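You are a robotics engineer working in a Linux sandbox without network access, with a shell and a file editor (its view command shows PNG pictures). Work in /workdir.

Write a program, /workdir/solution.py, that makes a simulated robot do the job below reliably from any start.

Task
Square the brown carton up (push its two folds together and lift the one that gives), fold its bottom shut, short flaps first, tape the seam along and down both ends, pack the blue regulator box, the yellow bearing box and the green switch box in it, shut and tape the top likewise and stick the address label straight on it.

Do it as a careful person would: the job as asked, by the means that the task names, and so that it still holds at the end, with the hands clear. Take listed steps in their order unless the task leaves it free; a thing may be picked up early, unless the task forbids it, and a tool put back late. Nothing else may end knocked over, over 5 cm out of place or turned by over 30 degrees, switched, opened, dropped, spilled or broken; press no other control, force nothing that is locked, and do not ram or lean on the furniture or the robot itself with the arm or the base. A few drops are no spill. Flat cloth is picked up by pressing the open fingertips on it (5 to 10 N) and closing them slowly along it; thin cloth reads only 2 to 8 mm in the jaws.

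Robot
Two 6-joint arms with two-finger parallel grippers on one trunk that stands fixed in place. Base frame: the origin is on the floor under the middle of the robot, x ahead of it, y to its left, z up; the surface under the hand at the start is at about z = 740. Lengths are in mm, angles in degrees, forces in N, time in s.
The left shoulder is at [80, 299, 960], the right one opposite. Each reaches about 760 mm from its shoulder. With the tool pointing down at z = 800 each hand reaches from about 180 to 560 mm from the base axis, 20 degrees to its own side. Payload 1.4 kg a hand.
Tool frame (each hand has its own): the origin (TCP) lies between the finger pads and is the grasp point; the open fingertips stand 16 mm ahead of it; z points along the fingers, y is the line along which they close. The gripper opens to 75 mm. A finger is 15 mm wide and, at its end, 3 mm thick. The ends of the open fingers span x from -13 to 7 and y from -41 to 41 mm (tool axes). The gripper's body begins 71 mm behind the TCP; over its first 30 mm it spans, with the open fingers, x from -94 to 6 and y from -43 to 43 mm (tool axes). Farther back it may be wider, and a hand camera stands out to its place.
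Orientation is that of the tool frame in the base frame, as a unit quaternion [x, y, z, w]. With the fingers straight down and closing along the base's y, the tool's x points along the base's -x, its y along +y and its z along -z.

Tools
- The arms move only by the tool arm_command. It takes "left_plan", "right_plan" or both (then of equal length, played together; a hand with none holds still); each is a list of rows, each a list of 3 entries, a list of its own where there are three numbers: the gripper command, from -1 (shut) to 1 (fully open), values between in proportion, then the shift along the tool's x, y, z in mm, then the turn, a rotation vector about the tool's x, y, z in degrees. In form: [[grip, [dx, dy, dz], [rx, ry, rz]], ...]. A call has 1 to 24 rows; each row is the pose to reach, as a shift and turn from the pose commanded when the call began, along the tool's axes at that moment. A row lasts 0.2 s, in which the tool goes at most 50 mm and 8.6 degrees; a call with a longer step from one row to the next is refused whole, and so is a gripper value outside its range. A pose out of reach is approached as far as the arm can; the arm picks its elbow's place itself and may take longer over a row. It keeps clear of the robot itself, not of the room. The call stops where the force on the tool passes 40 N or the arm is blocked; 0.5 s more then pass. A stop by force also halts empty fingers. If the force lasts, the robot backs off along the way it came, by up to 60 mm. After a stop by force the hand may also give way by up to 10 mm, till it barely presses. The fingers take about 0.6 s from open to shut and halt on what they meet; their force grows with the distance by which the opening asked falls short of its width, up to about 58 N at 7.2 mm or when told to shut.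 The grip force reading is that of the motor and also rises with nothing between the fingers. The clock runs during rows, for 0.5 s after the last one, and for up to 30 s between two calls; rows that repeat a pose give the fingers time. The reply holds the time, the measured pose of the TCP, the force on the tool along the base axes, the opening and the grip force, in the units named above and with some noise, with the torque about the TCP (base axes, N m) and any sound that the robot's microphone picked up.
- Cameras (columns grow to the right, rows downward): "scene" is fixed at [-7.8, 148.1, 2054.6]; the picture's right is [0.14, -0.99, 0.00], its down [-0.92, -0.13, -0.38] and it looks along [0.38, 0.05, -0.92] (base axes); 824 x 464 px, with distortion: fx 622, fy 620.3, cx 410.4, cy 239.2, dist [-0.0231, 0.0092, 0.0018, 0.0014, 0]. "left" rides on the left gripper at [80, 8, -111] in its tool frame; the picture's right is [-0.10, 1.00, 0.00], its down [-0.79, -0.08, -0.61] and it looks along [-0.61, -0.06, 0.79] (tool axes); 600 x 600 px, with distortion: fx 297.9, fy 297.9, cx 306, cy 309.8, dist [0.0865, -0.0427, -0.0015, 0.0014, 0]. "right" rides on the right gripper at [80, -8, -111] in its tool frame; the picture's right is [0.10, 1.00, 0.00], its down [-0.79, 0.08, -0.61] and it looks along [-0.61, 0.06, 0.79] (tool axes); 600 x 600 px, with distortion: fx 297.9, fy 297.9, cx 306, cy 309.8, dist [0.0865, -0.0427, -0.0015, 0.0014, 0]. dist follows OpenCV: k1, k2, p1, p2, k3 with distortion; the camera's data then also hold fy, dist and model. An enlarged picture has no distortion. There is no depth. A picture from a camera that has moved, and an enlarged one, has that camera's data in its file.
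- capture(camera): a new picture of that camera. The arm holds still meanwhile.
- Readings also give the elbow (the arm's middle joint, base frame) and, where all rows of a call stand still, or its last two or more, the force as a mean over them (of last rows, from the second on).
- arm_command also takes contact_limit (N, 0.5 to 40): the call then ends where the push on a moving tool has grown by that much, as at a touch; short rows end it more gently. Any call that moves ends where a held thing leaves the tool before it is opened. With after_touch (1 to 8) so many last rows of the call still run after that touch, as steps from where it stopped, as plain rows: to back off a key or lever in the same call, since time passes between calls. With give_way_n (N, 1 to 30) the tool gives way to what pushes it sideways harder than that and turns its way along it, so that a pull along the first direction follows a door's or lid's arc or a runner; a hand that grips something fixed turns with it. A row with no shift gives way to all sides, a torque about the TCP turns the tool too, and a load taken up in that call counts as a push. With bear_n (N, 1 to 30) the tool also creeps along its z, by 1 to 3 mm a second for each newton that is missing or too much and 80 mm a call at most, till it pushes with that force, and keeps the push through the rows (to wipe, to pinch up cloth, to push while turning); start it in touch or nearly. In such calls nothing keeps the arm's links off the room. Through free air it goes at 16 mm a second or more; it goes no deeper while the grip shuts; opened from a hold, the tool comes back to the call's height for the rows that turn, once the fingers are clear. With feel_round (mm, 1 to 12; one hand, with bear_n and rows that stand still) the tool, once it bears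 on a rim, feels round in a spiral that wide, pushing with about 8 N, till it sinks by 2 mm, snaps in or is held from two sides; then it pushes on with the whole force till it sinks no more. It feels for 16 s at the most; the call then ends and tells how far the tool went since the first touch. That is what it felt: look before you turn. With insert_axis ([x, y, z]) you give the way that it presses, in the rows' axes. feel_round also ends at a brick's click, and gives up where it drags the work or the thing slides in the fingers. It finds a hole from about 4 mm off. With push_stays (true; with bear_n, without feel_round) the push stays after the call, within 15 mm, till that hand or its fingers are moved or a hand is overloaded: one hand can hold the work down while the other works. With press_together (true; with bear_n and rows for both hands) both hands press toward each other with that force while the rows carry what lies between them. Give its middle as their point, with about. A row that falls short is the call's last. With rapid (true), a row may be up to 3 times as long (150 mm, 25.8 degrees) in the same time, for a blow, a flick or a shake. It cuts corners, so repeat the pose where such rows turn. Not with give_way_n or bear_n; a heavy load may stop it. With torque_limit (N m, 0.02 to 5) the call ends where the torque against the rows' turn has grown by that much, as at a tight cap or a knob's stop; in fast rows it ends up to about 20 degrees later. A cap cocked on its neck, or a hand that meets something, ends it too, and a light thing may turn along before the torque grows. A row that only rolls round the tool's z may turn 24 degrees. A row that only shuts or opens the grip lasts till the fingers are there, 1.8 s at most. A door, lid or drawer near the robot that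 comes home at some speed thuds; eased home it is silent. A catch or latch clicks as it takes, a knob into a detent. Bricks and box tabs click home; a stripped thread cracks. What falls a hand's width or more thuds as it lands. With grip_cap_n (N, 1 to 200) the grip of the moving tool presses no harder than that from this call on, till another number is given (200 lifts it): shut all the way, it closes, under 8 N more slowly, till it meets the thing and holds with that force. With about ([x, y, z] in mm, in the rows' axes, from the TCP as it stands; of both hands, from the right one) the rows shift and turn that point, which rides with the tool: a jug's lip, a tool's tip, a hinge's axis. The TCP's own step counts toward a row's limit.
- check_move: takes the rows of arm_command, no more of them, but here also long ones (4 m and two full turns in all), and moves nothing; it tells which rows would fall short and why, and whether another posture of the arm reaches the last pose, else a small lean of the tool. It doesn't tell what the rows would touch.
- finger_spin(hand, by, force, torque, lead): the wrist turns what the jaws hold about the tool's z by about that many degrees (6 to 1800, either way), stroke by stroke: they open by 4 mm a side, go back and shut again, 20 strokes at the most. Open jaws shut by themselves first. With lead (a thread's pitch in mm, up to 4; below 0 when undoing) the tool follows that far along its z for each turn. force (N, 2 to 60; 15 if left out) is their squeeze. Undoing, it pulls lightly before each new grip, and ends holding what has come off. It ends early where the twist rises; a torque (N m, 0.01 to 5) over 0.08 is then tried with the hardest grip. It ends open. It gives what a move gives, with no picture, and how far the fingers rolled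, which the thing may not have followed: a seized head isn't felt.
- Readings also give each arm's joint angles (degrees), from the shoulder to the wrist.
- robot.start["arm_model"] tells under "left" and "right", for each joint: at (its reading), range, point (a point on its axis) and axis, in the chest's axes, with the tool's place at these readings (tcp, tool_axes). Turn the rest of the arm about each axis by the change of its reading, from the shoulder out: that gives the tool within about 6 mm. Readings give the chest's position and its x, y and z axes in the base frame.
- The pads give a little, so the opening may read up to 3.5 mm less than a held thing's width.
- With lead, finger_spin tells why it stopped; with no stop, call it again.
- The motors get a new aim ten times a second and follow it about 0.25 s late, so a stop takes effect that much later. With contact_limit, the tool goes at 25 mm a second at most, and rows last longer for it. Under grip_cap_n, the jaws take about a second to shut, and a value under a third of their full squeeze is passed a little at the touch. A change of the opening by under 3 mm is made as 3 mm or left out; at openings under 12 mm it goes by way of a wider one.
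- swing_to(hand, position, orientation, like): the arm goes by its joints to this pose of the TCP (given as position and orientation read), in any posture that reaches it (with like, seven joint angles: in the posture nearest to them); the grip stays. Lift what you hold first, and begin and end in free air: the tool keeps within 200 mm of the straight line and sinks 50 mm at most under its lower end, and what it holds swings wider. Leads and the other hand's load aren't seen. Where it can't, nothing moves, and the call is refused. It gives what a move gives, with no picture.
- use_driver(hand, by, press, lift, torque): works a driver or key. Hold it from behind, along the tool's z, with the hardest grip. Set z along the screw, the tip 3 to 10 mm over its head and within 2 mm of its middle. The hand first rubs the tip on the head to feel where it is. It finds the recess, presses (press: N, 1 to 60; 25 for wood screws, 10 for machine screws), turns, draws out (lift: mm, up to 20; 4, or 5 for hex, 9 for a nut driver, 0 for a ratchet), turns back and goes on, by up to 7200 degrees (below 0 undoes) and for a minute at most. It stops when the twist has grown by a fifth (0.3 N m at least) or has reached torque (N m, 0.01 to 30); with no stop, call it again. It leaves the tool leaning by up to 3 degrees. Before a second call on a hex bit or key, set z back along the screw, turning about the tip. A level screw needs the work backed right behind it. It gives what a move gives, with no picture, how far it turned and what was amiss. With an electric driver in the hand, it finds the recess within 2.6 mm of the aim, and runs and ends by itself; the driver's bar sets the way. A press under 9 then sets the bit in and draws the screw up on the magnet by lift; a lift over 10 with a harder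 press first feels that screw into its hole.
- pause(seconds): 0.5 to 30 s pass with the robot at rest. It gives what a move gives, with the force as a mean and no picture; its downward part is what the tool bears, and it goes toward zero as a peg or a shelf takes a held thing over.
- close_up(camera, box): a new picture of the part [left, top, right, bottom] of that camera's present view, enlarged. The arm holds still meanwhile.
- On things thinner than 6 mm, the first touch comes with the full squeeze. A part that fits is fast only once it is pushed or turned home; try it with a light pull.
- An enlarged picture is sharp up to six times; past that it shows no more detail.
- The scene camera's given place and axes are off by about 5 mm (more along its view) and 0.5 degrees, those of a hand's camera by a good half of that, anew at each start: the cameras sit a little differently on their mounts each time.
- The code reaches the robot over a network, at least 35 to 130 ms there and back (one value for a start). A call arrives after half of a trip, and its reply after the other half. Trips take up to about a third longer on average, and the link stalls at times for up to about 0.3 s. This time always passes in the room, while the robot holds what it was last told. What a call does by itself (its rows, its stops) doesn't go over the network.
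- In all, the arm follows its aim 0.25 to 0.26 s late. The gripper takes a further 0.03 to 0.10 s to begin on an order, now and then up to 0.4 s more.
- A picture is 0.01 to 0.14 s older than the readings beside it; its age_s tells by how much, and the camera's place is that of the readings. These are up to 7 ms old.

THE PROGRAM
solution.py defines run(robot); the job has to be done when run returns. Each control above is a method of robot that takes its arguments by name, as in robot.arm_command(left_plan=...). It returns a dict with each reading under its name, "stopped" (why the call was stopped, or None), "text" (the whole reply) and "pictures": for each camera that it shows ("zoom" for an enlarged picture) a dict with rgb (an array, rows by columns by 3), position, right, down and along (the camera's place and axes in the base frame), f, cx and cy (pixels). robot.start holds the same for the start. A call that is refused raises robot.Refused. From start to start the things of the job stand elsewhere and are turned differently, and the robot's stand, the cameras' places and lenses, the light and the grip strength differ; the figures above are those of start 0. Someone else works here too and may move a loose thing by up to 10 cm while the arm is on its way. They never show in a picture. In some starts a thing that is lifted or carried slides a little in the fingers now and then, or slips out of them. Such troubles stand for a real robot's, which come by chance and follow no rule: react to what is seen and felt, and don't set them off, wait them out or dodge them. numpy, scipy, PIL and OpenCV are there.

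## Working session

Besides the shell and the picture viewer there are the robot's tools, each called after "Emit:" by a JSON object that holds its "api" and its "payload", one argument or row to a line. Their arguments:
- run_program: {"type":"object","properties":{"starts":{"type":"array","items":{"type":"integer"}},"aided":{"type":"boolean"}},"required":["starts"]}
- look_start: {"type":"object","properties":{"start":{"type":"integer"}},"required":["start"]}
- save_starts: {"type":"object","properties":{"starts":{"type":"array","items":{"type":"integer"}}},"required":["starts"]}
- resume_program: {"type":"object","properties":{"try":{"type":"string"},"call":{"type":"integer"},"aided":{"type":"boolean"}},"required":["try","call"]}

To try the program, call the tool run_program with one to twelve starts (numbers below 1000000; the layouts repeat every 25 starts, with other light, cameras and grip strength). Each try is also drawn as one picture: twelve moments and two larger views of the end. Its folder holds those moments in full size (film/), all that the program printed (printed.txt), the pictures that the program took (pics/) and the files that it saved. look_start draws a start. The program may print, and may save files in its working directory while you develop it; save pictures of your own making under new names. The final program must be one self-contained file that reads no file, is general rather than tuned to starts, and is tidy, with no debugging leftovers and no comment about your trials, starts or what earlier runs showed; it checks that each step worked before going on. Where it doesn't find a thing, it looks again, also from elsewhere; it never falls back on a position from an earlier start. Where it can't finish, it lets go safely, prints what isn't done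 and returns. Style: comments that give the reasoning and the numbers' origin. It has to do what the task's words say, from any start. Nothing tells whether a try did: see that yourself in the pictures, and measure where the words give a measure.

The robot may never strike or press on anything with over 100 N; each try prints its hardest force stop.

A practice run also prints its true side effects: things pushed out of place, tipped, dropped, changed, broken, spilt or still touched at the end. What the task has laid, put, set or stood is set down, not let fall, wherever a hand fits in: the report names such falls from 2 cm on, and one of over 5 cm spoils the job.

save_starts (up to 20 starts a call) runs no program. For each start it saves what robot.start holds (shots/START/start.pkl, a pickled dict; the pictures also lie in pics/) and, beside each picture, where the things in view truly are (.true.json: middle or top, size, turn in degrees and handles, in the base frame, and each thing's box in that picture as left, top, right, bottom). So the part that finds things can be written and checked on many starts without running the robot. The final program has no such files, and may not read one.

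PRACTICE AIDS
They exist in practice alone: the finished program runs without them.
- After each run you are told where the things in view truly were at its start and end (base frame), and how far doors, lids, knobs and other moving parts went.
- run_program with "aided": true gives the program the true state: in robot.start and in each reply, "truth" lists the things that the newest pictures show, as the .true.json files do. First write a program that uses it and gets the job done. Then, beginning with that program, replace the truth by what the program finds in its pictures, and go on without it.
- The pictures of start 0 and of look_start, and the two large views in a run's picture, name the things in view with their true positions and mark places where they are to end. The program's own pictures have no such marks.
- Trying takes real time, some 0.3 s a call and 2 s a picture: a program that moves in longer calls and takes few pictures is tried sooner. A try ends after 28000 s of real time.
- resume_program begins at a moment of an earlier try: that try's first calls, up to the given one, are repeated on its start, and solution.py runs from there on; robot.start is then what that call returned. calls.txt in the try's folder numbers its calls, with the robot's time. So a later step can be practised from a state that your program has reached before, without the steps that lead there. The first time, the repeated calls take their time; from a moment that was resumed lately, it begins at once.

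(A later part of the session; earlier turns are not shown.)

```bash
cd /workdir; cat src/a_geometry.py src/b_arms.py
```

```text
"""Square up a flat carton, tape its bottom, pack three boxes, tape its top and label it.

Lengths are in mm, angles in degrees and forces in N. Poses are 4 x 4 matrices in the base
frame unless a name says otherwise.

Three ideas carry the program:
  * The arms' readings are off by up to 2.5 degrees a joint, so they and the cameras are first
    calibrated on the flat carton. All plans are made in that true space.
  * The arms are soft and feel little. A force is made by commanding the pose that the joints'
    stiffness needs for it (see `pressing`), not by feedback.
  * Things are found by fitting the outline of a model to their colour in several pictures.
    Every step looks before it acts and looks again to see that it worked.
"""
import itertools

import cv2
import numpy as np
from scipy.spatial.transform import Rotation

SIDES = ("left", "right")
SIGN = {"left": 1, "right": -1}  # the side of the base's y on which an arm stands
TABLE = 740.0  # height of the table, from the robot's description
X, Y, Z = np.eye(3)


class Setback(Exception):
    """Something went other than planned; the step may look again and start over."""


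# ---------------------------------------------------------------------------- geometry

def sind(a):
    return np.sin(np.radians(a))


def cosd(a):
    return np.cos(np.radians(a))


def norm(v):
    return np.linalg.norm(v, axis=-1)


def unit(v):
    v = np.asarray(v, float)
    return v / (norm(v)[..., None] + 1e-12)


def wrap(angle, period=360):
    return (angle + period / 2) % period - period / 2


def ramp(value, zero, one):
    """A soft threshold: 0 at `zero`, 1 at `one`."""
    return np.clip((value - zero) / (one - zero), 0, 1)


def rot(axis, angle):
    """The matrix of a turn about a unit axis."""
    x, y, z = axis
    k = np.array([[0, -z, y], [z, 0, -x], [-y, x, 0]])
    return np.eye(3) + sind(angle) * k + (1 - cosd(angle)) * k @ k


def rot_by(vector):
    return rot(unit(vector), norm(vector))


def turn_of(R):
    return np.degrees(Rotation.from_matrix(R).as_rotvec())


def pose(p=(0, 0, 0), R=None):
    T = np.eye(4)
    T[:3, 3] = p
    if R is not None:
        T[:3, :3] = R
    return T


def spot(x, y, yaw=0, z=TABLE):
    """A level frame."""
    return pose((x, y, z), rot(Z, yaw))


def raised(T, height):
    return pose((0, 0, height)) @ T


def inverse(T):
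    return pose(-T[:3, :3].T @ T[:3, 3], T[:3, :3].T)


def at(T, points):
    return np.asarray(points, float) @ T[:3, :3].T + T[:3, 3]


def yaw_of(T):
    return np.degrees(np.arctan2(T[1, 0], T[0, 0]))


def axes(z, x):
    """The orientation with this z axis and its x axis as near to `x` as can be."""
    z = unit(z)
    x = unit(x - np.dot(x, z) * z)
    return np.column_stack([x, np.cross(z, x), z])


def blend(A, B, t):
    turn = turn_of(B[:3, :3] @ A[:3, :3].T)
    return pose(A[:3, 3] * (1 - t) + B[:3, 3] * t, rot_by(turn * t) @ A[:3, :3])


def gap(A, B):
    """Distance and angle between two poses."""
    return norm(A[:3, 3] - B[:3, 3]), norm(turn_of(A[:3, :3].T @ B[:3, :3]))


DOWN = axes(-Z, -X)  # fingers straight down, closing along the base's y


# ---------------------------------------------------------------------------- kinematics
# From robot.start["arm_model"]: a base turn, three parallel joints, a wrist yaw and a roll.
# The readings' third entry is no joint and is left out.

UPPER_ARM, FOREARM, WRIST_LINK = 264.0, 252.2, 74.0
ELBOW_CROOK = 13.76  # the forearm's bend: the arm is straight at this elbow reading
WRIST_TO_TCP = np.array([44.3, 0, 166.0])
# The elbow stays 15 degrees bent; any straighter, the robot may bend it the wrong way.
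LOWEST = np.array([-148, -88, ELBOW_CROOK + 15, -88, 2, -118])
HIGHEST = np.array([173, 118, 175, 88, 178, 118])
# N m per radian, from how far the joints trail under the tape gun's weight.
STIFFNESS = np.array([80, 80, 80, 10, 10, 10.0])

FINGERTIP = (-3, 0, 16)  # the middle of the fingers' ends, in the tool frame
FINGER_BACK = (7, 0, 16)  # the end of their straight side; the other side slopes away


def arm_base(side):
    return np.array([60.0, 300 * SIGN[side], 960])


def links(side, q):
    """The tool's pose, and the places of shoulder, elbow and the two wrist joints."""
    s = -SIGN[side]
    heading = rot(Z, s * q[0])
    pitch = q[1] + q[2] + q[3]
    points = [arm_base(side) + 20 * heading[:, 0]]
    for length, a in ((UPPER_ARM, q[1]), (FOREARM, q[1] + q[2] - ELBOW_CROOK), (WRIST_LINK, pitch)):
        points.append(points[-1] + length * (sind(a) * heading[:, 0] + cosd(a) * Z))
    R = heading @ rot(Y, pitch) @ rot(X, s * (q[4] - 90)) @ rot(Z, s * q[5])
    return pose(points[-1] + R @ WRIST_TO_TCP, R), np.array(points)


def tool_at(side, q):
    return links(side, q)[0]


def own_weight(side, q):
    """The torques on the three parallel joints from 8 N at elbow and wrist and 10 N in the hand."""
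    T, points = links(side, q)
    out = np.vstack([points[:3], at(T, (-44, 0, -100))]) @ unit(points[0] - arm_base(side))
    return np.triu(out - out[:3, None]) @ (0, 8, 8, 10) / 1000


def joints_for(side, T):
    """The elbow-up joint angles for a pose. Out of reach, the elbow comes out past straight."""
    s = -SIGN[side]
    wrist = at(T, -WRIST_TO_TCP) - arm_base(side)
    heading = np.degrees(np.arctan2(wrist[1], wrist[0]))
    R = rot(Z, -heading) @ T[:3, :3]
    pitch = wrap(np.degrees(np.arctan2(R[0, 2], R[2, 2])) - 150) + 150
    yaw = -np.degrees(np.arcsin(np.clip(R[1, 2], -1, 1)))
    rest = (rot(Y, pitch) @ rot(X, yaw)).T @ R
    roll = np.degrees(np.arctan2(rest[1, 0], rest[0, 0]))
    out = norm(wrist[:2]) - 20 - WRIST_LINK * sind(pitch)
    up = wrist[2] - WRIST_LINK * cosd(pitch)
    span = np.hypot(out, up)
    bend = np.arccos(np.clip((span ** 2 - UPPER_ARM ** 2 - FOREARM ** 2)
                             / (2 * UPPER_ARM * FOREARM), -1, 1))
    shoulder = np.degrees(np.arctan2(out, up)
                          - np.arctan2(FOREARM * np.sin(bend), UPPER_ARM + FOREARM * np.cos(bend)))
    elbow = np.degrees(bend) + ELBOW_CROOK
    too_far = max(0, span - UPPER_ARM - FOREARM)
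    return np.array([s * heading, shoulder, elbow - too_far / 4, pitch - shoulder - elbow,
                     90 + s * yaw, s * roll])


def margin(side, T):
    """Degrees left to the nearest joint's end at this pose; below 0 it is out of reach."""
    q = joints_for(side, T)
    return min((q - LOWEST).min(), (HIGHEST - q).min())


def with_point(place, R, point=FINGERTIP):
    """The pose of this orientation that brings a point of the tool to a place."""
    return pose(np.asarray(place, float) - R @ point, R)


def bearing(side, T, *loads):
    """The command that leaves the soft arm at T under outer loads, each (place, force)."""
    q = joints_for(side, T)
    here = tool_at(side, q)
    torque = np.zeros(6)
    for i, step in enumerate(np.eye(6) * 0.01):
        moved = tool_at(side, q + step) @ inverse(here)
        work = sum((at(moved, place) - place) @ force for place, force in loads)
        torque[i] = work / 1000 / np.radians(0.01)
    return tool_at(side, q - np.degrees(torque / STIFFNESS)) @ inverse(here) @ T


def pressing(side, T, force, point=FINGERTIP):
    """The command with which a point of the tool, held up at T, pushes with this force."""
    return bearing(side, T, (at(T, point), -np.asarray(force, float)))


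def leaned(side, T, point=FINGERTIP):
    """T tipped outward about a point of the tool, as little as it takes to come within reach."""
    outward = unit((T[:3, 3] - arm_base(side)) * (1, 1, 0))
    for lean in range(0, 61, 3):
        tipped = with_point(at(T, point), rot(np.cross(outward, Z), lean) @ T[:3, :3], point)
        if margin(side, tipped) > 5:
            return tipped
    return T


def hand_balls(opening):
    """Balls (x, y, z, radius) that cover the gripper, in the tool frame."""
    half = opening / 2
    return np.array([ball for s in (1, -1) for ball in (
        (-3, s * (half + 2), 7, 12), (-9, s * (half + 5), -15, 19), (-22, s * (half + 8), -43, 30),
        (-18, s * 28, -80, 30), (-68, s * 25, -78, 30))] + [(-44, 0, -118, 36)])


CAMERA_BALLS = np.array([(80, 0, -125, 22), (50, 0, -135, 13), (20, 0, -140, 15)])


def moved_balls(T, balls):
    return np.c_[at(T, balls[:, :3]), balls[:, 3]]


def arm_balls(side, q):
    """Balls that cover an arm from the shoulder to the wrist."""
    shoulder, elbow, pitch_joint, yaw_joint = links(side, q)[1]
    centres = np.vstack([np.linspace(shoulder, elbow, 5), np.linspace(elbow, pitch_joint, 6)[1:],
                         yaw_joint])
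    return np.c_[centres, [55] * 5 + [45] * 4 + [50, 48]]


def clearance(balls, blocks, others):
    """The least room between balls and the table, blocks (pose, half sizes) and other balls."""
    room = [balls[:, 2] - TABLE, (norm(balls[:, None, :3] - others[:, :3]) - others[:, 3]).min(1)]
    for T, half in blocks:
        beyond = np.abs(at(inverse(T), balls[:, :3])) - half
        room.append(norm(np.maximum(beyond, 0)) + np.minimum(beyond.max(1), 0))
    return (np.min(room, axis=0) - balls[:, 3]).min()


# ---------------------------------------------------------------------------- moving the arms

def other(side):
    return SIDES[side == "left"]


def both(make):
    """A pose or a list of poses for each hand, as the arguments of a move."""
    return {side: make(side) for side in SIDES}


HAND_CAMERA = np.array([80, 0, -111])  # in the tool frame
SIGHT = rot(Y, -16) @ Z  # the middle of its free view: 22 degrees above the fingertips


def looking(eye, target, roll=0):
    """The tool's pose with its camera at `eye`; at roll 0 the fingers are beyond the target."""
    R = axes(np.subtract(target, eye), -Z) @ rot(Z, roll) @ rot(Y, 16)
    return with_point(eye, R, HAND_CAMERA)


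def viewpoint(side, target, swing=0):
    """A pose in reach from which the hand's camera looks down on a place."""
    back = rot(Z, swing) @ unit((arm_base(side) - target) * (1, 1, 0))
    poses = [looking(target + back * distance + 290 * Z, target, roll)
             for distance in range(100, 400, 40) for roll in (0, 30, -30)]
    return next((T for T in poses if margin(side, T) > 8), REST[side])


# Beside the work, out of the scene camera's way and with the whole carton in the hands' view.
REST = both(lambda side: looking((230, 390 * SIGN[side], 1050), (425, 0, 850), 15 * SIGN[side]))


class Arms:
    """Moves the hands to true poses, keeping count of what the robot was last told."""

    ROW = 0.2  # s a row lasts

    def __init__(self, robot, calibration):
        self.robot, self.calibration = robot, calibration
        self.reading = robot.start
        self.aim = both(self.read)  # commands are relative to the last one, so it has to be known
        self.adrift = set(SIDES)  # hands whose aim is known only to within the joints' friction
        self.jaws = both(self.opening)
        self.carried = both(lambda side: np.zeros((0, 4)))  # balls round a held thing
        self.blocks = {}  # what stands in the way, by name
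        self.moves = 0  # tells whether anything may have changed since a look

    def call(self, name, **arguments):
        try:
            reply = getattr(self.robot, name)(**arguments)
        except self.robot.Refused as refusal:
            raise Setback(f"the robot refused: {refusal}")
        if "left_position" in reply:
            self.reading = reply
        return reply

    def read(self, side):
        turn = Rotation.from_quat(self.reading[side + "_orientation"]).as_matrix()
        return pose(self.reading[side + "_position"], turn)

    def read_joints(self, side):
        return np.delete(self.reading[side + "_joint angles"], 2)

    def opening(self, side):
        return self.reading[side + "_opening"]

    def heard(self, sound):
        """Whether the microphone picked this up during the last call."""
        return any(line.startswith("heard") and sound in line for line in self.reading["text"].split("\n"))

    def true_joints(self, side):
        q = self.read_joints(side)
        return q + self.calibration.offsets(side, q)

    def where(self, side):
        """Where the tool truly is."""
        return self.calibration.correction(side, self.read_joints(side)) @ self.read(side)

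    def goal(self, side):
        """Where the tool would truly be if nothing held it back."""
        return self.calibration.correction(side, joints_for(side, self.aim[side])) @ self.aim[side]

    def command(self, side, T):
        """What the robot has to be told for a true pose; cut back to the joints' ranges."""
        q = joints_for(side, T)
        q[2] = max(q[2], ELBOW_CROOK)
        q -= self.calibration.offsets(side, q)
        # Shoulder and wrist make up for the elbow, so that the tool merely falls short.
        q += max(LOWEST[2] - q[2], 0) * np.array([0, -0.5, 1, -0.5, 0, 0])
        return tool_at(side, np.clip(q, LOWEST, HIGHEST))

    def balls(self, side, q):
        on_tool = np.vstack([hand_balls(self.jaws[side]), CAMERA_BALLS, self.carried[side]])
        return np.vstack([moved_balls(tool_at(side, q), on_tool), arm_balls(side, q)])

    def move(self, speed=150, turn=35, jaws=None, wait=0, **ways):
        """Go straight through the poses given for each hand, both keeping step.

        `jaws` gives openings by hand, `wait` the seconds to stay at the end. A stop is a Setback.
        """
        ways = {side: [self.command(side, T) for T in np.reshape(way, (-1, 4, 4))]
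                for side, way in ways.items()}
        rows = {side: [self.aim[side]] for side in ways}
        for i in range(max(map(len, ways.values()))):
            legs = {side: (rows[side][-1], way[min(i, len(way) - 1)]) for side, way in ways.items()}
            seconds = max(max(np.divide(gap(*leg), (speed, turn))) for leg in legs.values())
            # Near full reach a short way is a wide turn of the joints, which trail unevenly.
            swing = max(np.abs(joints_for(side, A) - joints_for(side, B)).max() for side, (A, B) in legs.items())
            count = int(max(seconds, swing / 45) / self.ROW) + 1
            for side, leg in legs.items():
                rows[side] += [blend(*leg, (k + 1) / count) for k in range(count)]
        self.jaws.update(jaws or {})
        self.play({side: path[1:] + path[-1:] * round(wait / self.ROW)
                   for side, path in rows.items()})

    def play(self, rows, **options):
        """Send commands row by row, in calls of the 24 rows that the robot takes at most."""
        for first in range(0, max(map(len, rows.values())), 24):
            plans = {}
            for side, path in rows.items():
                steps = [inverse(self.aim[side]) @ T for T in path[first:first + 24]]
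                grip = float(np.clip(self.jaws[side] / 37.5 - 1, -1, 1))
                plans[side + "_plan"] = [[grip, T[:3, 3].round(2).tolist(),
                                          turn_of(T[:3, :3]).round(3).tolist()] for T in steps]
            reply = self.call("arm_command", **plans, **options)
            self.moves += 1
            for side, path in rows.items():
                # After a stop the robot takes the measured pose as its command.
                self.aim[side] = self.read(side) if reply["stopped"] else path[first:first + 24][-1]
            if "out of reach" in reply["text"]:
                self.adrift |= set(rows)
            if reply["stopped"]:
                self.adrift = set(SIDES)  # a hand that only held still may be stopped as well
                raise Setback(f"the arm stopped: {reply['stopped']}")

    def fingers(self, side, opening, force=None):
        """Set the jaws and give them the second they take; returns the opening reached."""
        self.jaws[side] = opening
        self.play({side: [self.aim[side]] * 5}, **({"grip_cap_n": force} if force else {}))
        return self.opening(side)

    def settle(self, side, T, **options):
        """Go to T and make up for what friction left of the way (8 mm with a level hand)."""
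        self.move(**{side: T}, **options)
        short = T[:3, 3] - self.where(side)[:3, 3]
        if norm(short) > 25:
            raise Setback(f"something is in the {side} hand's way")
        if norm(short) > 2:
            self.move(**{side: pose(short) @ T}, **options)

    def route(self, side, T, others):
        """Joint angles on a short way to T that keeps 20 mm clear, or comes nearest to that."""
        def detours(end):
            return [], [raised(end, 70)], [pose((-30, 60 * SIGN[side], 130)) @ end]

        start = self.goal(side)
        blocks = list(self.blocks.values())
        least, best = np.inf, None
        for vias in itertools.product(detours(start), ([], [REST[side]]), detours(T)):
            stops = [start, *(leaned(side, V) for V in sum(vias, [])), T]
            stops = np.clip([joints_for(side, stop) for stop in stops], LOWEST, HIGHEST)
            way = [q for a, b in zip(stops, stops[1:])
                   for q in np.linspace(a, b, int(np.abs(b - a).max() / 4) + 2)[1:]]
            cost = 30 * len(way)
            for q in way:
                if cost < least:
                    cost += max(20 - clearance(self.balls(side, q), blocks, others), 0) ** 2
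            if cost < least:
                least, best = cost, way
        return best

    def travel(self, jaws=None, **goals):
        """Take the hands through free air, by their joints and round what is in the way."""
        self.jaws.update(jaws or {})
        ways = {}
        for side, T in goals.items():
            mate = other(side)
            there = joints_for(mate, goals[mate]) if mate in goals else self.true_joints(mate)
            ways[side] = [tool_at(side, q) for q in self.route(side, T, self.balls(mate, there))]
        self.move(speed=230, turn=42, **ways)
        for side in self.adrift & set(goals):
            # swing_to is the one absolute command, so it makes the aim known again.
            aim = self.aim[side]
            self.call("swing_to", hand=side, position=aim[:3, 3].tolist(),
                      orientation=Rotation.from_matrix(aim[:3, :3]).as_quat().tolist(),
                      like=list(self.reading[side + "_joint angles"]))
            self.adrift.remove(side)

    def rest(self, *sides):
        sides = [side for side in sides or SIDES
                 if side in self.adrift or max(gap(self.goal(side), REST[side])) > 15]
        if sides:
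            self.travel(**{side: REST[side] for side in sides})
```

```bash
cd /workdir; cat src/c_vision.py
```

```text
# ---------------------------------------------------------------------------- pictures

class Calibration:
    """How far the cameras' given places and the joints' readings are off.

    Each camera has a shift and a turn, and each arm six joint offsets. The spreads are those of
    the robot's description: 5 mm and 0.5 degrees for the scene camera, a good half of that for
    a hand's, and a few degrees at the tool. The last three values, shared by the arms, are the
    degrees per N m by which their own weight bends them; a stretched arm hangs 11 mm lower for it.
    """

    SLOTS = {"scene": np.r_[0:6], "left": np.r_[6:18, 30:33], "right": np.r_[18:33]}
    SPREAD = np.array([6] * 3 + [0.5] * 3 + ([4] * 3 + [0.3] * 3 + [1.5] * 3 + [2] * 3) * 2
                      + [0.04, 0.03, 0.1])

    def __init__(self):
        self.values, self.made = np.r_[np.zeros(30), 0.06, 0.1, 0.3], False
        self.certainty = np.diag(1 / self.SPREAD ** 2)  # the inverse of the covariance
        self.grey = {}  # the table's colour in each camera

    def offsets(self, side, q, values=None):
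        mine = (self.values if values is None else values)[self.SLOTS[side]]
        return mine[6:12] + np.r_[0, mine[12:] * own_weight(side, q), 0, 0]

    def correction(self, side, q, values=None):
        """The motion that takes the tool from where it is read to where it is."""
        return tool_at(side, q + self.offsets(side, q, values)) @ inverse(tool_at(side, q))


def unglared(value, light, usual):
    """The glossy things pale where they mirror the lamp; they grow as much brighter than usual."""
    return value * np.clip(light / usual, 1, 2)


# Colours by a = ln(R / B) and b = ln(G / sqrt(R B)), both less the table's, and by brightness as
# a share of the table's. a and b hardly change with light or shade. Measured (a, b): board
# (0.55, 0.06), tape (1.05, 0.12), wooden furniture (0.5, -0.02), red (0.95, -0.38),
# yellow (1.1, 0.37), green (-0.12, 0.4), blue (-0.85, 0). Each ramp lies between neighbours.
# The floor under the table is as brown as board, but darker.
COLOURS = {
    "table": lambda a, b, light: ramp(light, 0.35, 0.6) * ramp(np.hypot(a, b), 0.3, 0.15),
    "board": lambda a, b, light: (ramp(a, 0.14, 0.42) * ramp(abs(b - 0.11 * a - 0.005), 0.072, 0.045)
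                                  * ramp(light, 0.14, 0.27)),
    "warmth": lambda a, b, light: a,
    "red": lambda a, b, light: ramp(unglared(-b, light, 0.6), 0.12, 0.26) * ramp(a, 0.1, 0.25),
    "yellow": lambda a, b, light: ramp(b - 0.11 * a, 0.05, 0.14) * ramp(a, 0.25, 0.55),
    "green": lambda a, b, light: ramp(unglared(b, light, 0.6), 0.1, 0.28) * ramp(a, 0.3, 0.1),
    "blue": lambda a, b, light: ramp(unglared(-a, light, 0.6), 0.2, 0.55),
    "pale": lambda a, b, light: ramp(light, 0.5, 0.95) * ramp(abs(a), 0.42, 0.14),
}


def sample(image, pixels):
    """Values between pixels; nan outside the picture."""
    grid = np.nan_to_num(pixels, nan=-9).astype(np.float32).reshape(-1, pixels.shape[-2], 2)
    values = cv2.remap(image, grid, None, cv2.INTER_LINEAR, borderValue=(np.nan,) * 3)
    return values.reshape(pixels.shape[:-1] + image.shape[2:])


class View:
    """One picture, with its camera's data and with the robot's own parts marked as hidden."""

    def __init__(self, camera, picture, arms):
        self.camera, self.calibration = camera, arms.calibration
        self.rgb = picture["rgb"]
        self.given = pose(picture["position"],
                          np.column_stack([picture[k] for k in ("right", "down", "along")]))
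        self.focal = np.array([picture["f"], picture.get("fy", picture["f"])])
        self.centre = np.array([picture["cx"], picture["cy"]])
        self.lens = picture.get("dist", np.zeros(5))
        self.maps = {}
        if camera in SIDES:
            self.joints, self.tool = arms.read_joints(camera), arms.read(camera)
        balls = both(lambda side: arms.balls(side, arms.true_joints(side)))
        fingers = np.zeros((0, 4))
        if camera in SIDES:
            fingers = moved_balls(arms.where(camera), hand_balls(arms.opening(camera)))
            balls[camera] = arm_balls(camera, arms.true_joints(camera))
        self.hidden = self.covered_by(np.vstack(list(balls.values())))
        self.behind_fingers = self.covered_by(fingers)

    def place(self, values=None):
        """The camera's true pose, by the calibration or by other values for it."""
        values = self.calibration.values if values is None else values
        mine = values[Calibration.SLOTS[self.camera]]
        if self.camera == "scene":
            return pose(self.given[:3, 3] + mine[:3], rot_by(mine[3:]) @ self.given[:3, :3])
        return (self.calibration.correction(self.camera, self.joints, values)
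                @ self.given @ pose(mine[:3], rot_by(mine[3:6])))

    def project(self, points, place=None):
        local = at(inverse(self.place() if place is None else place), points)
        x, y = np.moveaxis(local[..., :2] / np.maximum(local[..., 2:], 1), -1, 0)
        k1, k2, p1, p2, k3 = self.lens
        # Past the picture's corners (r2 = 2.2) the lens polynomial folds back.
        r2 = np.where(x * x + y * y < 2.2, x * x + y * y, np.nan)
        k = 1 + r2 * (k1 + r2 * (k2 + r2 * k3))
        bent = [x * k + 2 * p1 * x * y + p2 * (r2 + 2 * x * x),
                y * k + 2 * p2 * x * y + p1 * (r2 + 2 * y * y)]
        return np.stack(bent, -1) * self.focal + self.centre

    def rays(self):
        """The directions of every sixth pixel, which is fine enough for masks."""
        rows, columns = self.rgb.shape[:2]
        v, u = np.mgrid[3:rows:6, 3:columns:6]
        bent = (np.stack([u, v], -1) - self.centre) / self.focal
        flat = cv2.undistortPoints(bent.reshape(-1, 1, 2), np.eye(3), np.array(self.lens))
        return unit(np.dstack([flat.reshape(bent.shape), np.ones(u.shape)])) @ self.place()[:3, :3].T

    def covered_by(self, balls):
        """The mask of the rays that meet any of the balls, grown by 5 mm."""
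        centres = balls[:, :3] - self.place()[:3, 3]
        along = self.rays() @ centres.T
        hit = (along > 0) & ((centres ** 2).sum(1) - along ** 2 < (balls[:, 3] + 5) ** 2)
        return hit.any(-1).astype(np.uint8)

    def hide_behind(self, T, half, height):
        """Also mark the rays that meet a block before they have come down to this height."""
        eye, rays = self.place()[:3, 3], self.rays()
        ends = (np.array([-half, half])[:, None, None] - at(inverse(T), eye)) / (rays @ T[:3, :3])
        enters, leaves = ends.min(0).max(-1), ends.max(0).min(-1)
        self.hidden |= (0 < enters) & (enters < leaves) & (eye[2] + enters * rays[..., 2] > height)

    def full_size(self, mask):
        return cv2.resize(mask, self.rgb.shape[1::-1], interpolation=cv2.INTER_NEAREST) > 0

    def table_colour(self):
        """The median of the brighter, greyer pixels on the table ahead of the robot."""
        x, y = np.mgrid[330:680:10, -300:500:10]
        image = self.rgb.astype(np.float32)
        image[self.full_size(self.hidden | self.behind_fingers)] = np.nan
        seen = sample(image, self.project(np.dstack([x, y, np.full(x.shape, TABLE)])))
        seen = seen[np.isfinite(seen).all(-1)] + 4
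        if len(seen) < 100:
            raise Setback(f"the {self.camera} camera does not see the table")
        seen = seen[seen.mean(1) > 0.6 * np.percentile(seen.mean(1), 75)]
        warmth = np.log(seen[:, 0] / seen[:, 2])
        return np.median(seen[abs(warmth - np.percentile(warmth, 20)) < 0.12], axis=0)

    def map(self, colour):
        """Per pixel: how much it is of this colour (nan where hidden), and its brightness."""
        if colour not in self.maps:
            if self.camera not in self.calibration.grey:
                self.calibration.grey[self.camera] = self.table_colour()
            grey = self.calibration.grey[self.camera].astype(np.float32)
            even = (cv2.GaussianBlur(self.rgb.astype(np.float32), (0, 0), 0.7) + 4) / grey
            r, g, b = cv2.split(np.log(even))
            light = even.mean(-1)
            # The green share is the noisier of the two.
            share = COLOURS[colour](r - b, cv2.GaussianBlur(g - (r + b) / 2, (0, 0), 1), light)
            # The balls are too coarse for the camera's own fingers; those are dark and grey.
            dull = cv2.GaussianBlur((light < 0.55) * (np.hypot(r - b, r - g) < 0.33) * 1.0,
                                    (0, 0), 1.5) > 0.4
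            share[self.full_size(self.hidden) | dull & self.full_size(self.behind_fingers)] = np.nan
            self.maps = {colour: np.dstack([share, light]).astype(np.float32)}
        return self.maps[colour]


def fingertips(views):
    """The pixels of one hand's two open fingertips, each with the point that it shows.

    They tie the camera to the fingers. The brightest of several pictures has only them dark.
    """
    view = views[0]
    light = cv2.GaussianBlur(np.max([v.rgb.mean(-1) for v in views], axis=0), (0, 0), 0.6)
    found = []
    for tip in ((5, 39.5, 16), (5, -39.5, 16)):
        u, v = view.project(at(view.tool, tip), view.given).astype(int)
        window = light[v - 25:v + 35, u - 30:u + 30]
        bright, dark = np.median(window[:10]), np.percentile(window, 10)
        parts = cv2.connectedComponents((window < (bright + dark) / 2).astype(np.uint8))[1]
        if bright > 1.8 * dark and parts[-1].any():
            rows, columns = np.nonzero(parts == np.bincount(parts[-1])[1:].argmax() + 1)
            top = rows.min()
            if top > 3:
                found.append((tip, (u - 30 + columns[rows <= top + 2].mean(), v - 25.5 + top)))
    return found


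# ---------------------------------------------------------------------------- fitting outlines
# A model gives its flat faces, as an array (faces, 4 corners, 3), for a vector of values whose
# first three are x, y and yaw.

def edge_points(faces, spacing):
    """Points along the faces' edges, as the numbers of two corners and the share between them."""
    first = np.arange(faces.size // 3)
    second = first // 4 * 4 + (first + 1) % 4
    corners = faces.reshape(-1, 3)
    counts = np.maximum(norm(corners[first] - corners[second]) // spacing, 1).astype(int)
    share = np.concatenate([(np.arange(n) + 0.5) / n for n in counts])
    return np.repeat(first, counts), np.repeat(second, counts), share[:, None]


def meeting(faces, eye, rays):
    """Which rays from `eye` meet any of the faces."""
    sides = np.cross(faces - eye, np.roll(faces, -1, axis=1) - eye)
    sides *= np.sign(np.einsum("fk,fk->f", sides[:, 0], faces[:, 2] - eye))[:, None, None]
    return (np.einsum("...k,fek->...fe", rays, sides) > 0).all(-1).any(-1)


def outline(faces, a, b, share, eye, focal):
    """Which edge points lie on the outline as seen from `eye`, and the way out from each."""
    corners = faces.reshape(-1, 3)
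    rays = corners[a] * (1 - share) + corners[b] * share - eye
    across = unit(np.cross(rays, corners[b] - corners[a])) * norm(rays)[:, None] / focal
    # Slivers and slits a few pixels wide are lost in the blur.
    near, far = meeting(faces, eye, rays + np.multiply.outer([(-2, 2), (-6, 6)], across))
    on = (near[0] != near[1]) & (near == far).all(0)
    return on, across * np.where(near[0], 1, -1)[:, None]


def find_edges(image, pixels, normals, reach):
    """How far out along each normal the colour ends; nan where it does not, and which were hidden."""
    steps = np.arange(-reach - 5, reach + 6)
    lines = sample(image, pixels[:, None] + steps[:, None] * normals[:, None])
    share, light = lines[..., 0], lines[..., 1]
    n = 2 * reach + 1
    fall = sum(share[:, 5 - k:5 - k + n] - share[:, 5 + k:5 + k + n] for k in (2, 3, 4)) / 3
    fall = np.nan_to_num(fall, nan=-1)
    best = (fall - 0.3 * np.abs(steps[5:-5]) / max(reach, 8)).argmax(1)
    row, window = np.arange(len(best))[:, None], best[:, None] + np.arange(1, 10)
    share, light = share[row, window], light[row, window]
    # Against a dark ground the colour bleeds outward, so brightness has a say in the last pixel.
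    inside = np.minimum(share / np.maximum(share[:, :3].max(1), 0.3)[:, None], 1)
    inside *= ramp(light / light[:, :3].min(1)[:, None], 0.3, 0.8)
    first = inside[:, :4].argmax(1)
    offset = steps[best + 1] - 0.5 + first + (inside * (np.arange(9) >= first[:, None])).sum(1)
    hidden = np.isnan(lines[:, reach:reach + 11, 0]).any(1)
    return np.where(fall[row[:, 0], best] > 0.5, offset, np.nan), hidden


def absorb(slopes, misses, weights, normals):
    """One view's normal equations. The whole view may be off by 0.8 pixels, which is allowed for."""
    A = np.c_[slopes, normals]
    H, g = A.T @ (A * weights[:, None]), A.T @ (misses * weights)
    K = H[:-2, -2:] @ np.linalg.inv(H[-2:, -2:] + np.eye(2) / 0.8 ** 2)
    return H[:-2, :-2] - K @ H[-2:, :-2], g[:-2] - K @ g[-2:]


def fit(model, guess, views, calibrate=False):
    """Move the model till its outline lies on the colour's edges, sought ever less far (mm).

    Returns the share of the outline in sight that agrees, and the values. With `calibrate`, the
    calibration is fitted along with the model, and kept if the outline agrees. Till there is
    one, the views disagree by 20 mm, so it is always fitted along.
    """
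    calibration = views[0].calibration
    n = len(guess)
    start = np.r_[guess, calibration.values]
    prior = np.zeros((len(start), len(start)))
    prior[:n, :n], prior[n:, n:] = np.diag(1.0 / np.square(model.spread)), calibration.certainty
    tips = []
    for side in SIDES if calibrate else ():
        own = [view for view in views if view.camera == side]
        tips += [(own[0], *tip) for tip in fingertips(own)] if own else []
    loose = calibrate or not calibration.made
    free = len(start) if loose else n
    state = start.copy()
    nudges = np.eye(len(start)) * 0.05
    for reach in np.repeat((40, 25, 15, 8, 4, 3) if loose else (25, 15, 8, 4, 3), 2):
        faces = model.faces(state[:n])
        a, b, share = edge_points(faces, model.spacing)
        corners = np.array([faces] + [model.faces((state + d)[:n]) for d in nudges[:n]])
        corners = corners.reshape(n + 1, -1, 3)
        points = corners[:, a] * (1 - share) + corners[:, b] * share
        H, g = prior.copy(), prior @ (start - state)
        agreeing = in_sight = 0
        for view in views:
            place = view.place(state[n:])
            on, outward = outline(faces, a, b, share, place[:3, 3], view.focal[0])
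            on &= np.isfinite(view.project(points[0] + outward, place) + view.project(points[0], place))[:, 0]
            if not on.any():
                continue
            pixels = view.project(points[:, on], place)
            along = view.project(points[0, on] + unit(corners[0, b] - corners[0, a])[on], place)
            normals = unit(np.nan_to_num(along - pixels[0])[:, ::-1] * (1, -1))
            step = view.project(points[0, on] + outward[on], place) - pixels[0]
            normals *= np.sign((normals * step).sum(1))[:, None]
            per_mm = view.focal[0] / norm(points[0, on] - place[:3, 3])
            far = int(np.clip(reach * np.median(per_mm), 4, 60))
            misses, hidden = find_edges(view.map(model.colour), pixels[0], normals, far)
            agreeing += (np.abs(misses[~hidden]) < 1.5 + 2.5 * per_mm[~hidden]).sum()
            in_sight += (~hidden).sum()
            slopes = np.zeros((len(misses), len(start)))
            slopes[:, :n] = ((pixels[1:] - pixels[0]) * normals).sum(-1).T / 0.05
            for i in n + Calibration.SLOTS[view.camera] if loose else ():
                moved = view.project(points[0, on], view.place((state + nudges[i])[n:]))
                slopes[:, i] = ((moved - pixels[0]) * normals).sum(-1) / 0.05
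            good = np.isfinite(misses + slopes.sum(1))
            # An edge is off by 2 pixels and 2.5 mm; far misses count less.
            weights = 1 / ((2 ** 2 + (2.5 * per_mm[good]) ** 2) * (1 + (misses[good] / (0.15 * far + 0.8)) ** 2))
            view_H, view_g = absorb(slopes[good], misses[good], weights, normals[good])
            H, g = H + view_H, g + view_g
        for view, tip, pixel in tips:
            def seen(values):
                mount = values[Calibration.SLOTS[view.camera]]
                return view.project(at(view.tool, tip), view.given @ pose(mount[:3], rot_by(mount[3:6])))
            slopes = np.array([seen((state + d)[n:]) - seen(state[n:]) for d in nudges]) / 0.05
            H, g = H + slopes @ slopes.T, g + slopes @ (pixel - seen(state[n:]))
        state[:free] += np.linalg.solve(H[:free, :free], g[:free])
    # The few points added count against a fit that rests on very little.
    support = agreeing / (in_sight + 8)
    if calibrate and support >= model.enough:
        calibration.values, calibration.made = state[n:], True
        calibration.certainty = H[n:, n:] - H[n:, :n] @ np.linalg.solve(H[:n, :n], H[:n, n:])
    return support, state[:n]


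def search(model, views, radius, turn):
    """The three best places for the model within a radius and a turn, by the colour it covers."""
    guess, step = model.values, model.spacing
    points, weights = model.probes(np.r_[0, 0, 0, guess[3:]])
    n, rim = int(radius // step), int(norm(points[:, :2]).max() // step) + 1
    grid = np.dstack(np.mgrid[-n - rim:n + rim + 1, -n - rim:n + rim + 1]) * step + guess[:2]
    heights = np.round(points[:, 2] / step) * step
    layers = {}
    for height in set(heights):
        plane = np.dstack([grid, np.full(grid.shape[:2], height)])
        seen = np.array([sample(view.map(model.colour), view.project(plane))[..., 0] for view in views])
        # The mean over the views; a place that none of them shows tells a little against.
        layers[height] = (np.nansum(seen, axis=0) + 0.03) / (np.isfinite(seen).sum(0) + 0.1)
    yaws = guess[2] + np.arange(-turn, turn + 1, 10)
    scores = np.zeros((len(yaws), 2 * n + 1, 2 * n + 1))
    for score, yaw in zip(scores, yaws):
        cells = np.round(at(spot(0, 0, yaw), points)[:, :2] / step).astype(int) + rim
        for (i, j), height, weight in zip(cells, heights, weights):
            score += weight * layers[height][i:i + 2 * n + 1, j:j + 2 * n + 1]
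    for _ in range(3):
        k, i, j = np.unravel_index(scores.argmax(), scores.shape)
        yield np.r_[grid[i + rim, j + rim], yaws[k], guess[3:]]
        scores[max(k - 2, 0):k + 3, max(i - 2, 0):i + 3, max(j - 2, 0):j + 3] = -np.inf


def coverage(model, values, views):
    """By how much area the model's silhouette covers more of its colour than of others."""
    faces, total = model.faces(values), 0
    for view in views:
        eye = view.place()[:3, 3]
        seen = view.map(model.colour)[3::6, 3::6, 0][meeting(faces, eye, view.rays())]
        total += np.nansum(seen - 0.5) * (norm(faces.mean((0, 1)) - eye) / view.focal[0]) ** 2
    return total


def locate(models, views, radius, turn):
    """The support, values and model of the best fit: where a model is expected, else round there."""
    def best():
        return max(result[0] for result in results)

    results = [(*fit(model, model.values, views), model) for model in models]
    searches = [search(model, views, radius, turn) for model in models]
    for _ in range(3):
        if best() < models[0].plenty:
            results += [(*fit(model, next(places), views), model) for model, places in zip(models, searches)]
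    # Models that differ by a flap share most of their outline, and a wrong fit can tuck what does
    # not agree behind an arm. So the area decides, and of near equals the first is taken.
    rivals = [result for result in results if result[0] >= min(best(), max(models[0].enough, best() - 0.15))]
    areas = [coverage(model, values, views) for _, values, model in rivals]
    return next(result for result, area in zip(rivals, areas) if area >= max(areas) - 0.02 * abs(area))


def table_edge(views):
    """A frame on the table's near edge, x inward: the line along which its colour begins."""
    x, y = np.mgrid[130:480:3, -250:450:10]
    lines = []
    for turn in range(-50, 51, 2):
        points = at(spot(0, 0, turn), np.dstack([x, y, 0 * x]))
        seen = np.array([sample(view.map("table"), view.project(points))[..., 0] for view in views])
        rise = seen[:, 4:] - seen[:, :-4]
        score = np.nansum(rise, axis=(0, 2)) / (np.isfinite(rise).sum((0, 2)) + 30)
        lines.append((score.max(), turn, x[score.argmax() + 2, 0]))
    score, turn, distance = max(lines)
    if score < 0.3:
        raise Setback("the table's edge is not to be seen")
    return spot(0, 0, turn) @ pose((distance, 0, 0))
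```

```bash
cd /workdir; cat src/d_things.py src/e_job.py src/g_run.py
```

```text
# ---------------------------------------------------------------------------- the things

def rectangle(x0, x1, y0, y1, z0, z1=None):
    """A face that is level along x and goes from height z0 at y0 to z1 at y1."""
    z1 = z0 if z1 is None else z1
    return [(x0, y0, z0), (x1, y0, z0), (x1, y1, z1), (x0, y1, z1)]


def cuboid(centre, size):
    square = np.array(rectangle(-1, 1, -1, 1, 1))
    sides = [np.roll(square * (1, 1, s), k, axis=1) for k in range(3) for s in (1, -1)]
    return np.array(sides) * size / 2 + centre


def face_points(faces, shares=(0.15, 0.5, 0.85)):
    weights = [((1 - u) * (1 - v), u * (1 - v), u * v, (1 - u) * v) for u in shares for v in shares]
    return (np.array(weights) @ faces).reshape(-1, 3)


# The middles of both arms' reach and of the left one's, round which things are first sought.
AHEAD, LEFT = (480, 0, 0), (480, 380, 0)


class Thing:
    """A rigid thing on a level surface. `values` holds its x, y and yaw as last seen."""

    spacing = 8  # mm between the points on its outline
    spread = (40, 40, 20)  # how far its values may be from a guess
    enough, plenty = 0.5, 0.7  # shares of the outline that have to agree, and that end a search

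    def __init__(self, name, colour, local, height, values):
        self.name, self.colour, self.local, self.height = name, colour, np.array(local), height
        self.values = np.array(values, float)

    @property
    def frame(self):
        return spot(*self.values[:3], self.height)

    def faces(self, values):
        return at(spot(*values[:3], self.height), self.local)

    def probes(self, values):
        """Points with weights: above 0 where the colour should show, below where it should not."""
        points = face_points(self.faces(values))
        return points, np.ones(len(points))

    def block(self):
        """A box round the thing, as its pose and half sizes."""
        corners = at(inverse(self.frame), self.faces(self.values)).reshape(-1, 3)
        low, high = corners.min(0), corners.max(0)
        return self.frame @ pose((low + high) / 2), (high - low) / 2


class Box(Thing):
    spacing = 6
    enough, plenty = 0.5, 0.65  # the stickers leave little colour at the ends

    def __init__(self, name, size):
        self.size, self.width, self.opening = np.array(size), size[1], size[1] + 20
        self.balls = np.array([(0, 0, 0, norm(self.size) / 2)])
        super().__init__(name, name.split()[0], cuboid(0, self.size), TABLE + size[2] / 2, LEFT)

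    def probes(self, values):
        points = face_points(self.faces(values), (0.08, 0.92))
        return points, np.ones(len(points))


class Gun(Thing):
    """The tape gun on its side: x to its nose, z up. Its red hub and handle are what is sought."""

    ROLLER = np.array([141.5, -50.5, 0])  # the pressing roller's middle; its radius is 12
    WEIGHT, MASS_CENTRE = 4.7, (20, 0, 0)
    width = 20  # of the handle
    balls = np.array([(-135, -17, 0, 22), (-95, -17, 0, 22), (-55, -17, 0, 22), (39, 9.5, 0, 60),
                      (105, -25, 0, 30), (138, -45, 0, 30)])

    def __init__(self):
        rim = [(39 + 36 * cosd(a), 9.5 + 36 * sind(a), 24) for a in np.arange(0, 390, 15)]
        hub = [[(39, 9.5, 24), *rim[i:i + 3]] for i in range(0, 24, 2)]
        handle = cuboid((-87, -17, 0), np.array([131, 20, 34]))
        super().__init__("tape gun", "red", [*hub, *handle], TABLE + 29, AHEAD)

    def probes(self, values):
        # Without the places beside the handle and round the hub, any big red thing would do.
        red = face_points(self.local, (0.3, 0.7))
        beside = [(x, y, 0) for x in range(-150, -20, 12) for y in (-42, 8)]
        beside += [(39 + 50 * cosd(a), 9.5 + 50 * sind(a), 24) for a in range(0, 360, 12)]
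        weights = np.r_[np.ones(len(red)), -np.ones(len(beside))]
        return at(spot(*values[:3], self.height), np.vstack([red, beside])), weights

    def block(self):
        return self.frame, np.array([154, 63, 29])


class Label(Thing):
    """The label, x along it. On its dark feeder, the end toward -x stands out by 30 mm."""

    LENGTH, FEEDER = 114, 75  # the feeder's height
    width, balls = 0, np.array([(0, 0, -15, 45), (40, 0, -30, 40)])  # it droops from the jaws
    enough, plenty = 0.4, 0.55  # the free end does not stand out from the table

    def __init__(self, values=AHEAD, height=TABLE + FEEDER):
        super().__init__("label", "pale", [rectangle(-57, 57, -38, 38, 0)], height, values)

    def probes(self, values):
        ring = [(x, y, 0) for x in range(-20, 71, 18) for y in (-48, 48)]
        ring += [(70, y, 0) for y in range(-36, 37, 18)]
        inside = face_points(self.local, (0.04, 0.35, 0.65, 0.96))
        signs = np.r_[np.ones(len(inside)), -np.ones(len(ring))]
        return at(spot(*values[:3], self.height), np.vstack([inside, ring])), signs

    def block(self):
        return self.frame @ pose((14, 0, -37)), np.array([72, 60, 38])


# The carton, measured in the pictures: its creases run round 240 x 170, the board is 3 thick, the
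# long walls are 102 high and the end walls 94, and all flaps are 85 long.
LONG, WIDE, FLAP = 240, 170, 85
HALF_LENGTH, HALF_WIDTH, HALF_HEIGHT = 123.5, 88, 52.5  # outside, when shut
FLAPS = ("near", "far", "left", "right")


class FlatCarton(Thing):
    """The flat carton. Its frame lies under the middle of the lower long wall, x along the tube.

    That wall ends at the left fold (y = 120); the right fold is at y = -290.
    """

    spacing = 12
    enough, plenty = 0.6, 0.8

    def __init__(self, values=AHEAD):
        faces = [rectangle(-51, 51, -290, -50, 13), rectangle(-47, 47, -50, 120, 13, 7.5)]
        for s in (1, -1):
            faces += [rectangle(51 * s, 136 * s, -287, -53, 13),
                      rectangle(47 * s, 132 * s, -47, 117, 13, 7.5),
                      rectangle(51 * s, 136 * s, -47, 117, 3)]
        super().__init__("carton", "board", faces, TABLE, values)

    def probes(self, values):
        x, y = np.mgrid[-150:151:30, -310:141:30]
        points = np.dstack([x, y, np.full(x.shape, 10)]).reshape(-1, 3)
        inside = (abs(points[:, 0]) < 136) & (abs(points[:, 1] + 85) < 205)
        return at(spot(*values[:3]), points), np.where(inside, 1, -1)


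class Carton(Thing):
    """The opened carton. Values: x, y, yaw, the angle of its corners and those of four flaps.

    Standing, its frame lies on the upper flaps as they will be when shut, y along the seam, and
    the flaps are the upper ones. Lying, it is that of the flat carton, and they are those toward
    the robot. Flap angles count from upright (0) to shut (90).
    """

    spacing = 12
    enough, plenty = 0.55, 0.75

    def __init__(self, values, lying=False, other_end=0, taped=False):
        self.name, self.colour, self.values = "carton", "board", np.array(values, float)
        self.lying, self.other_end, self.taped = lying, other_end, taped
        self.height = TABLE if lying else TABLE + HALF_HEIGHT + (HALF_HEIGHT if other_end else 136)
        # Tape makes it rigid; without it the corners are soft.
        corners = 1 if taped or other_end else 30 if lying else 8
        self.spread = (40, 40, 20, corners) + ((1, 1, 1, 1) if taped else (20, 20, 6, 6))

    def but(self, place=None, **flaps):
        """The same carton at another x, y and yaw, or with other flap angles."""
        angles = [flaps.get(flap, self.angle(flap)) for flap in FLAPS]
        values = [*(self.values[:3] if place is None else place), self.values[3], *angles]
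        return Carton(values, self.lying, self.other_end, self.taped)

    def angle(self, flap):
        return self.values[4 + FLAPS.index(flap)]

    @staticmethod
    def walls(corner):
        """Each wall's middle, the way in from it, and its half width and half height."""
        across = np.array([sind(corner), -cosd(corner), 0])
        inward = np.cross(across, Z)
        return {"near": (-across * WIDE / 2, X, LONG / 2, 51), "far": (across * WIDE / 2, -X, LONG / 2, 51),
                "left": (Y * LONG / 2, inward, WIDE / 2, 47),
                "right": (-Y * LONG / 2, -inward, WIDE / 2, 47)}

    def tube(self, values):
        """The pose of the tube's middle; z points to the working end."""
        if self.lying:
            middle = (0, -WIDE / 2 * cosd(values[3]), 3 + WIDE / 2 * sind(values[3]))
            return spot(*values[:3]) @ pose(middle, rot(Y, -90))
        return spot(*values[:3], self.height - HALF_HEIGHT)

    def faces(self, values):
        faces = []
        for (middle, inward, half, high), angle in zip(self.walls(values[3]).values(), values[4:]):
            side = np.cross(inward, Z)
            outer, edge = middle - 2.5 * inward, (half + 2) * side
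            faces.append([outer + u * edge + v * high * Z for u, v in ((-1, -1), (1, -1), (1, 1), (-1, 1))])
            for up, a in ((Z, angle), (-Z, self.other_end)):
                crease, edge = middle - 1.5 * inward + high * up, (half - 2) * side
                flap = FLAP * (sind(a) * inward + cosd(a) * up)
                faces.append([crease - edge, crease + edge, crease + edge + flap, crease - edge + flap])
        return at(self.tube(values), faces)

    def crease(self, flap):
        """The middle of an upper flap's crease, and the level way in from it."""
        middle, inward, _, high = self.walls(self.values[3])[flap]
        tube = self.tube(self.values)
        return at(tube, middle - 1.5 * inward + high * Z), tube[:3, :3] @ inward


# ---------------------------------------------------------------------------- looking, and starting over

class Unfinished(Exception):
    """A step has failed too often for the job to go on."""


class Job:
    """What is known about the things, with the means to look at them and to repeat a step."""

    def __init__(self, robot):
        self.arms = Arms(robot, Calibration())
        self.scene = View("scene", robot.start["pictures"]["scene"], self.arms)
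        self.carton, self.gun, self.label = FlatCarton(), Gun(), Label()
        self.gun_home, self.edge = None, None
        self.boxes = [Box("blue regulator box", (75, 55, 40)), Box("yellow bearing box", (52, 52, 30)),
                      Box("green switch box", (70, 40, 34))]
        self.held = both(lambda side: None)  # a thing, and the tool's pose in that thing's frame
        self.expected = []  # what the carton may have become since the last look
        self.seen, self.seen_after = [], None  # the last pictures; the move before the last look
        self.leftmost = 0
        self.fence(arm_base("left")[1] + 250)

    def do(self, step, *arguments):
        """Call a step till it returns True. It does so only when it sees its aim reached."""
        for _ in range(7):
            try:
                if step(self, *arguments):
                    return
            except Setback as setback:
                print(f"{step.__name__}: {setback}")
                self.recover()
        raise Unfinished(step.__name__)

    def on_table(self, x, y, room):
        """This x, or the greater one at which a place is `room` inside the table's near edge."""
        return x + max(room - at(inverse(self.edge), (x, y, TABLE))[0], 0) / self.edge[0, 0]

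    def before_feeder(self, x):
        """This x, or the lesser one at which the carton can be turned without meeting the label."""
        return min(x, self.label.values[0] - 235)

    def fence(self, y):
        """Widen the work area to the left. Beyond it, things may stand as high as the open carton."""
        self.leftmost = max(self.leftmost, y)
        self.arms.blocks["beyond"] = spot(500, self.leftmost + 300), np.array([500, 300, 170])

    def picture(self, camera):
        return View(camera, self.arms.call("capture", camera=camera)["pictures"][camera], self.arms)

    def views(self, thing, radius=100):
        """Pictures from each camera that faces the thing's surroundings; the far one enlarges."""
        T, half = thing.block()
        pixels = self.scene.project(at(T, cuboid(0, 2 * (half + (radius, radius, 0))).reshape(-1, 3)))
        size = self.scene.rgb.shape[1::-1]
        box = np.clip([np.fmin.reduce(pixels), np.fmax.reduce(pixels)], 0, size)
        views = []
        if (box[1] - box[0]).min() > 40:
            reply = self.arms.call("close_up", camera="scene", box=box.astype(int).ravel().tolist())
            views.append(View("scene", reply["pictures"]["zoom"], self.arms))
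        for side in SIDES:
            hand = self.arms.where(side)
            ray = at(inverse(hand), T[:3, 3]) - HAND_CAMERA
            # Under a load the wrist bends by degrees that the readings do not show.
            free = not self.held[side] and gap(hand, self.arms.goal(side))[0] < 25
            if free and unit(ray) @ SIGHT > cosd(40) and norm(ray) < 750:
                views.append(self.picture(side))
        for view in views if thing.name != "carton" else ():
            view.hide_behind(*self.arms.blocks["carton"], T[2, 3] + half[2] + 10)
        self.seen = views
        return views

    def sight(self, *things, radius=130, turn=40):
        """Which of these is seen with the hands where they are, now with its values; or None."""
        views = self.views(things[0], radius)
        if not views:
            return None
        support, values, thing = locate(things, views, radius, turn)
        if support < thing.enough:
            return None
        thing.values = values
        self.arms.blocks[thing.name] = thing.block()
        return thing

    def find(self, *things, radius=130, turn=40):
        """Like `sight`, but if need be a free hand goes to look: there, nearer, farther and aside."""
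        centre = things[0].block()[0][:3, 3]
        free = [side for side in SIDES if not self.held[side]]
        side = max(free, key=lambda side: SIGN[side] * centre[1])
        thing = self.sight(*things, radius=radius, turn=turn)
        for shift, swing in ((0, 0), (-120, 0), (120, 0), (0, 40), (0, -40)):
            if thing is None:
                self.arms.travel(**{side: viewpoint(side, centre + shift * X, swing)})
                thing = self.sight(*things, radius=radius + 60, turn=turn)
        if thing is None:
            raise Setback(f"the {things[0].name} is not to be seen")
        return thing

    def expect(self, *cartons):
        """Say what an action will make of the carton. The next look tells whether it did."""
        self.expected = list(cartons)
        self.arms.blocks["expected"] = cartons[0].block()

    def look(self):
        """The carton, as seen with the hands out of the way."""
        self.arms.rest()
        if self.seen_after != self.arms.moves:
            self.carton = self.find(*self.expected, self.carton)
            self.expected, self.seen_after = [], self.arms.moves
            self.arms.blocks.pop("expected", None)
        return self.carton

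    def confirm(self, thing):
        """A glance just before the touch, since a thing may be moved while the arm is on its way."""
        before = thing.values
        if self.sight(thing) and norm(thing.values[:2] - before[:2]) > 15:
            raise Setback(f"the {thing.name} has been moved")
        thing.values = before

    def take(self, side, thing, grasp):
        self.held[side] = thing, grasp
        self.arms.carried[side] = moved_balls(inverse(grasp), thing.balls)
        self.arms.blocks.pop(thing.name, None)

    def let_go(self, side, opening):
        """Open the jaws; what they held is taken to lie where the hand has brought it."""
        thing, grasp = self.held[side]
        T = self.arms.where(side) @ inverse(grasp)
        thing.values = np.array([*T[:2, 3], yaw_of(T)])
        self.held[side], self.arms.carried[side] = None, np.zeros((0, 4))
        self.arms.blocks[thing.name] = thing.block()
        self.arms.fingers(side, opening)

    def back_off(self, side):
        """Take one hand out of whatever it touches, along its fingers and then upward."""
        arms = self.arms
        if self.held[side] and arms.opening(side) < self.held[side][0].width / 2:
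            print(f"the {self.held[side][0].name} has slipped out of the fingers")
            self.let_go(side, 45)
        if not self.held[side] and 1 < arms.opening(side) < 20:
            arms.fingers(side, 25)
        T = arms.where(side)
        if max(gap(T, REST[side])) > 30:
            T = T if self.held[side] else T @ pose((0, 0, -30))
            arms.move(speed=80, **{side: [T, leaned(side, raised(T, 70))]})

    def recover(self):
        """Get the hands clear and empty after a setback, as far as that can be done."""
        for action, side in itertools.product((Job.back_off, put_away), SIDES[::-1]):
            for _ in range(2):
                try:
                    action(self, side)
                    break
                except Setback as setback:
                    print(f"while getting the {side} hand free: {setback}")


# ---------------------------------------------------------------------------- the job

def plan(job):
    """The parts of the job in their order, each with its steps and their arguments."""
    blue, yellow, green = job.boxes
    shut = [(fold_short_flaps,), (fold_long_flap, "near"), (fold_long_flap, "far")]
    return {
        "square the carton up": [(find_carton,), (calibrate,), (find_tools,), (move_gun, GUN_PARK),
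                                 (drag_flat,), (calibrate,), (open_up,), (square_up,)],
        "fold its bottom shut": [(stand_up,), *shut],
        "tape its bottom": [(tape,)],
        # The short flaps have to swing in between the boxes' ends, so all stand in the middle,
        # the yellow one on the blue. The bottom's two layers are 6 mm thick.
        "pack the boxes": [(tumble,), (find_boxes,), (pack, blue, -32, 7),
                           (pack, yellow, -35, 46), (pack, green, 35, 5)],
        "fold its top shut": shut,
        "tape its top": [(tape,)],
        "stick the label on": [(place, *LABELLING_PLACE), (peel_label,), (stick_label,)],
        "put the tape gun back": [(return_gun,)],
    }


def return_gun(job):
    return job.gun_home is None or move_gun(job, job.gun_home)


def run(robot):
    job = Job(robot)
    parts = plan(job)
    try:
        for part in list(parts):
            for step in parts[part]:
                job.do(*step)
            del parts[part]
        job.arms.rest()
    except (Unfinished, Setback) as reason:
        print(f"Stopped at {reason}. Not done: {', '.join(parts) or 'nothing'}.")
        job.recover()
```

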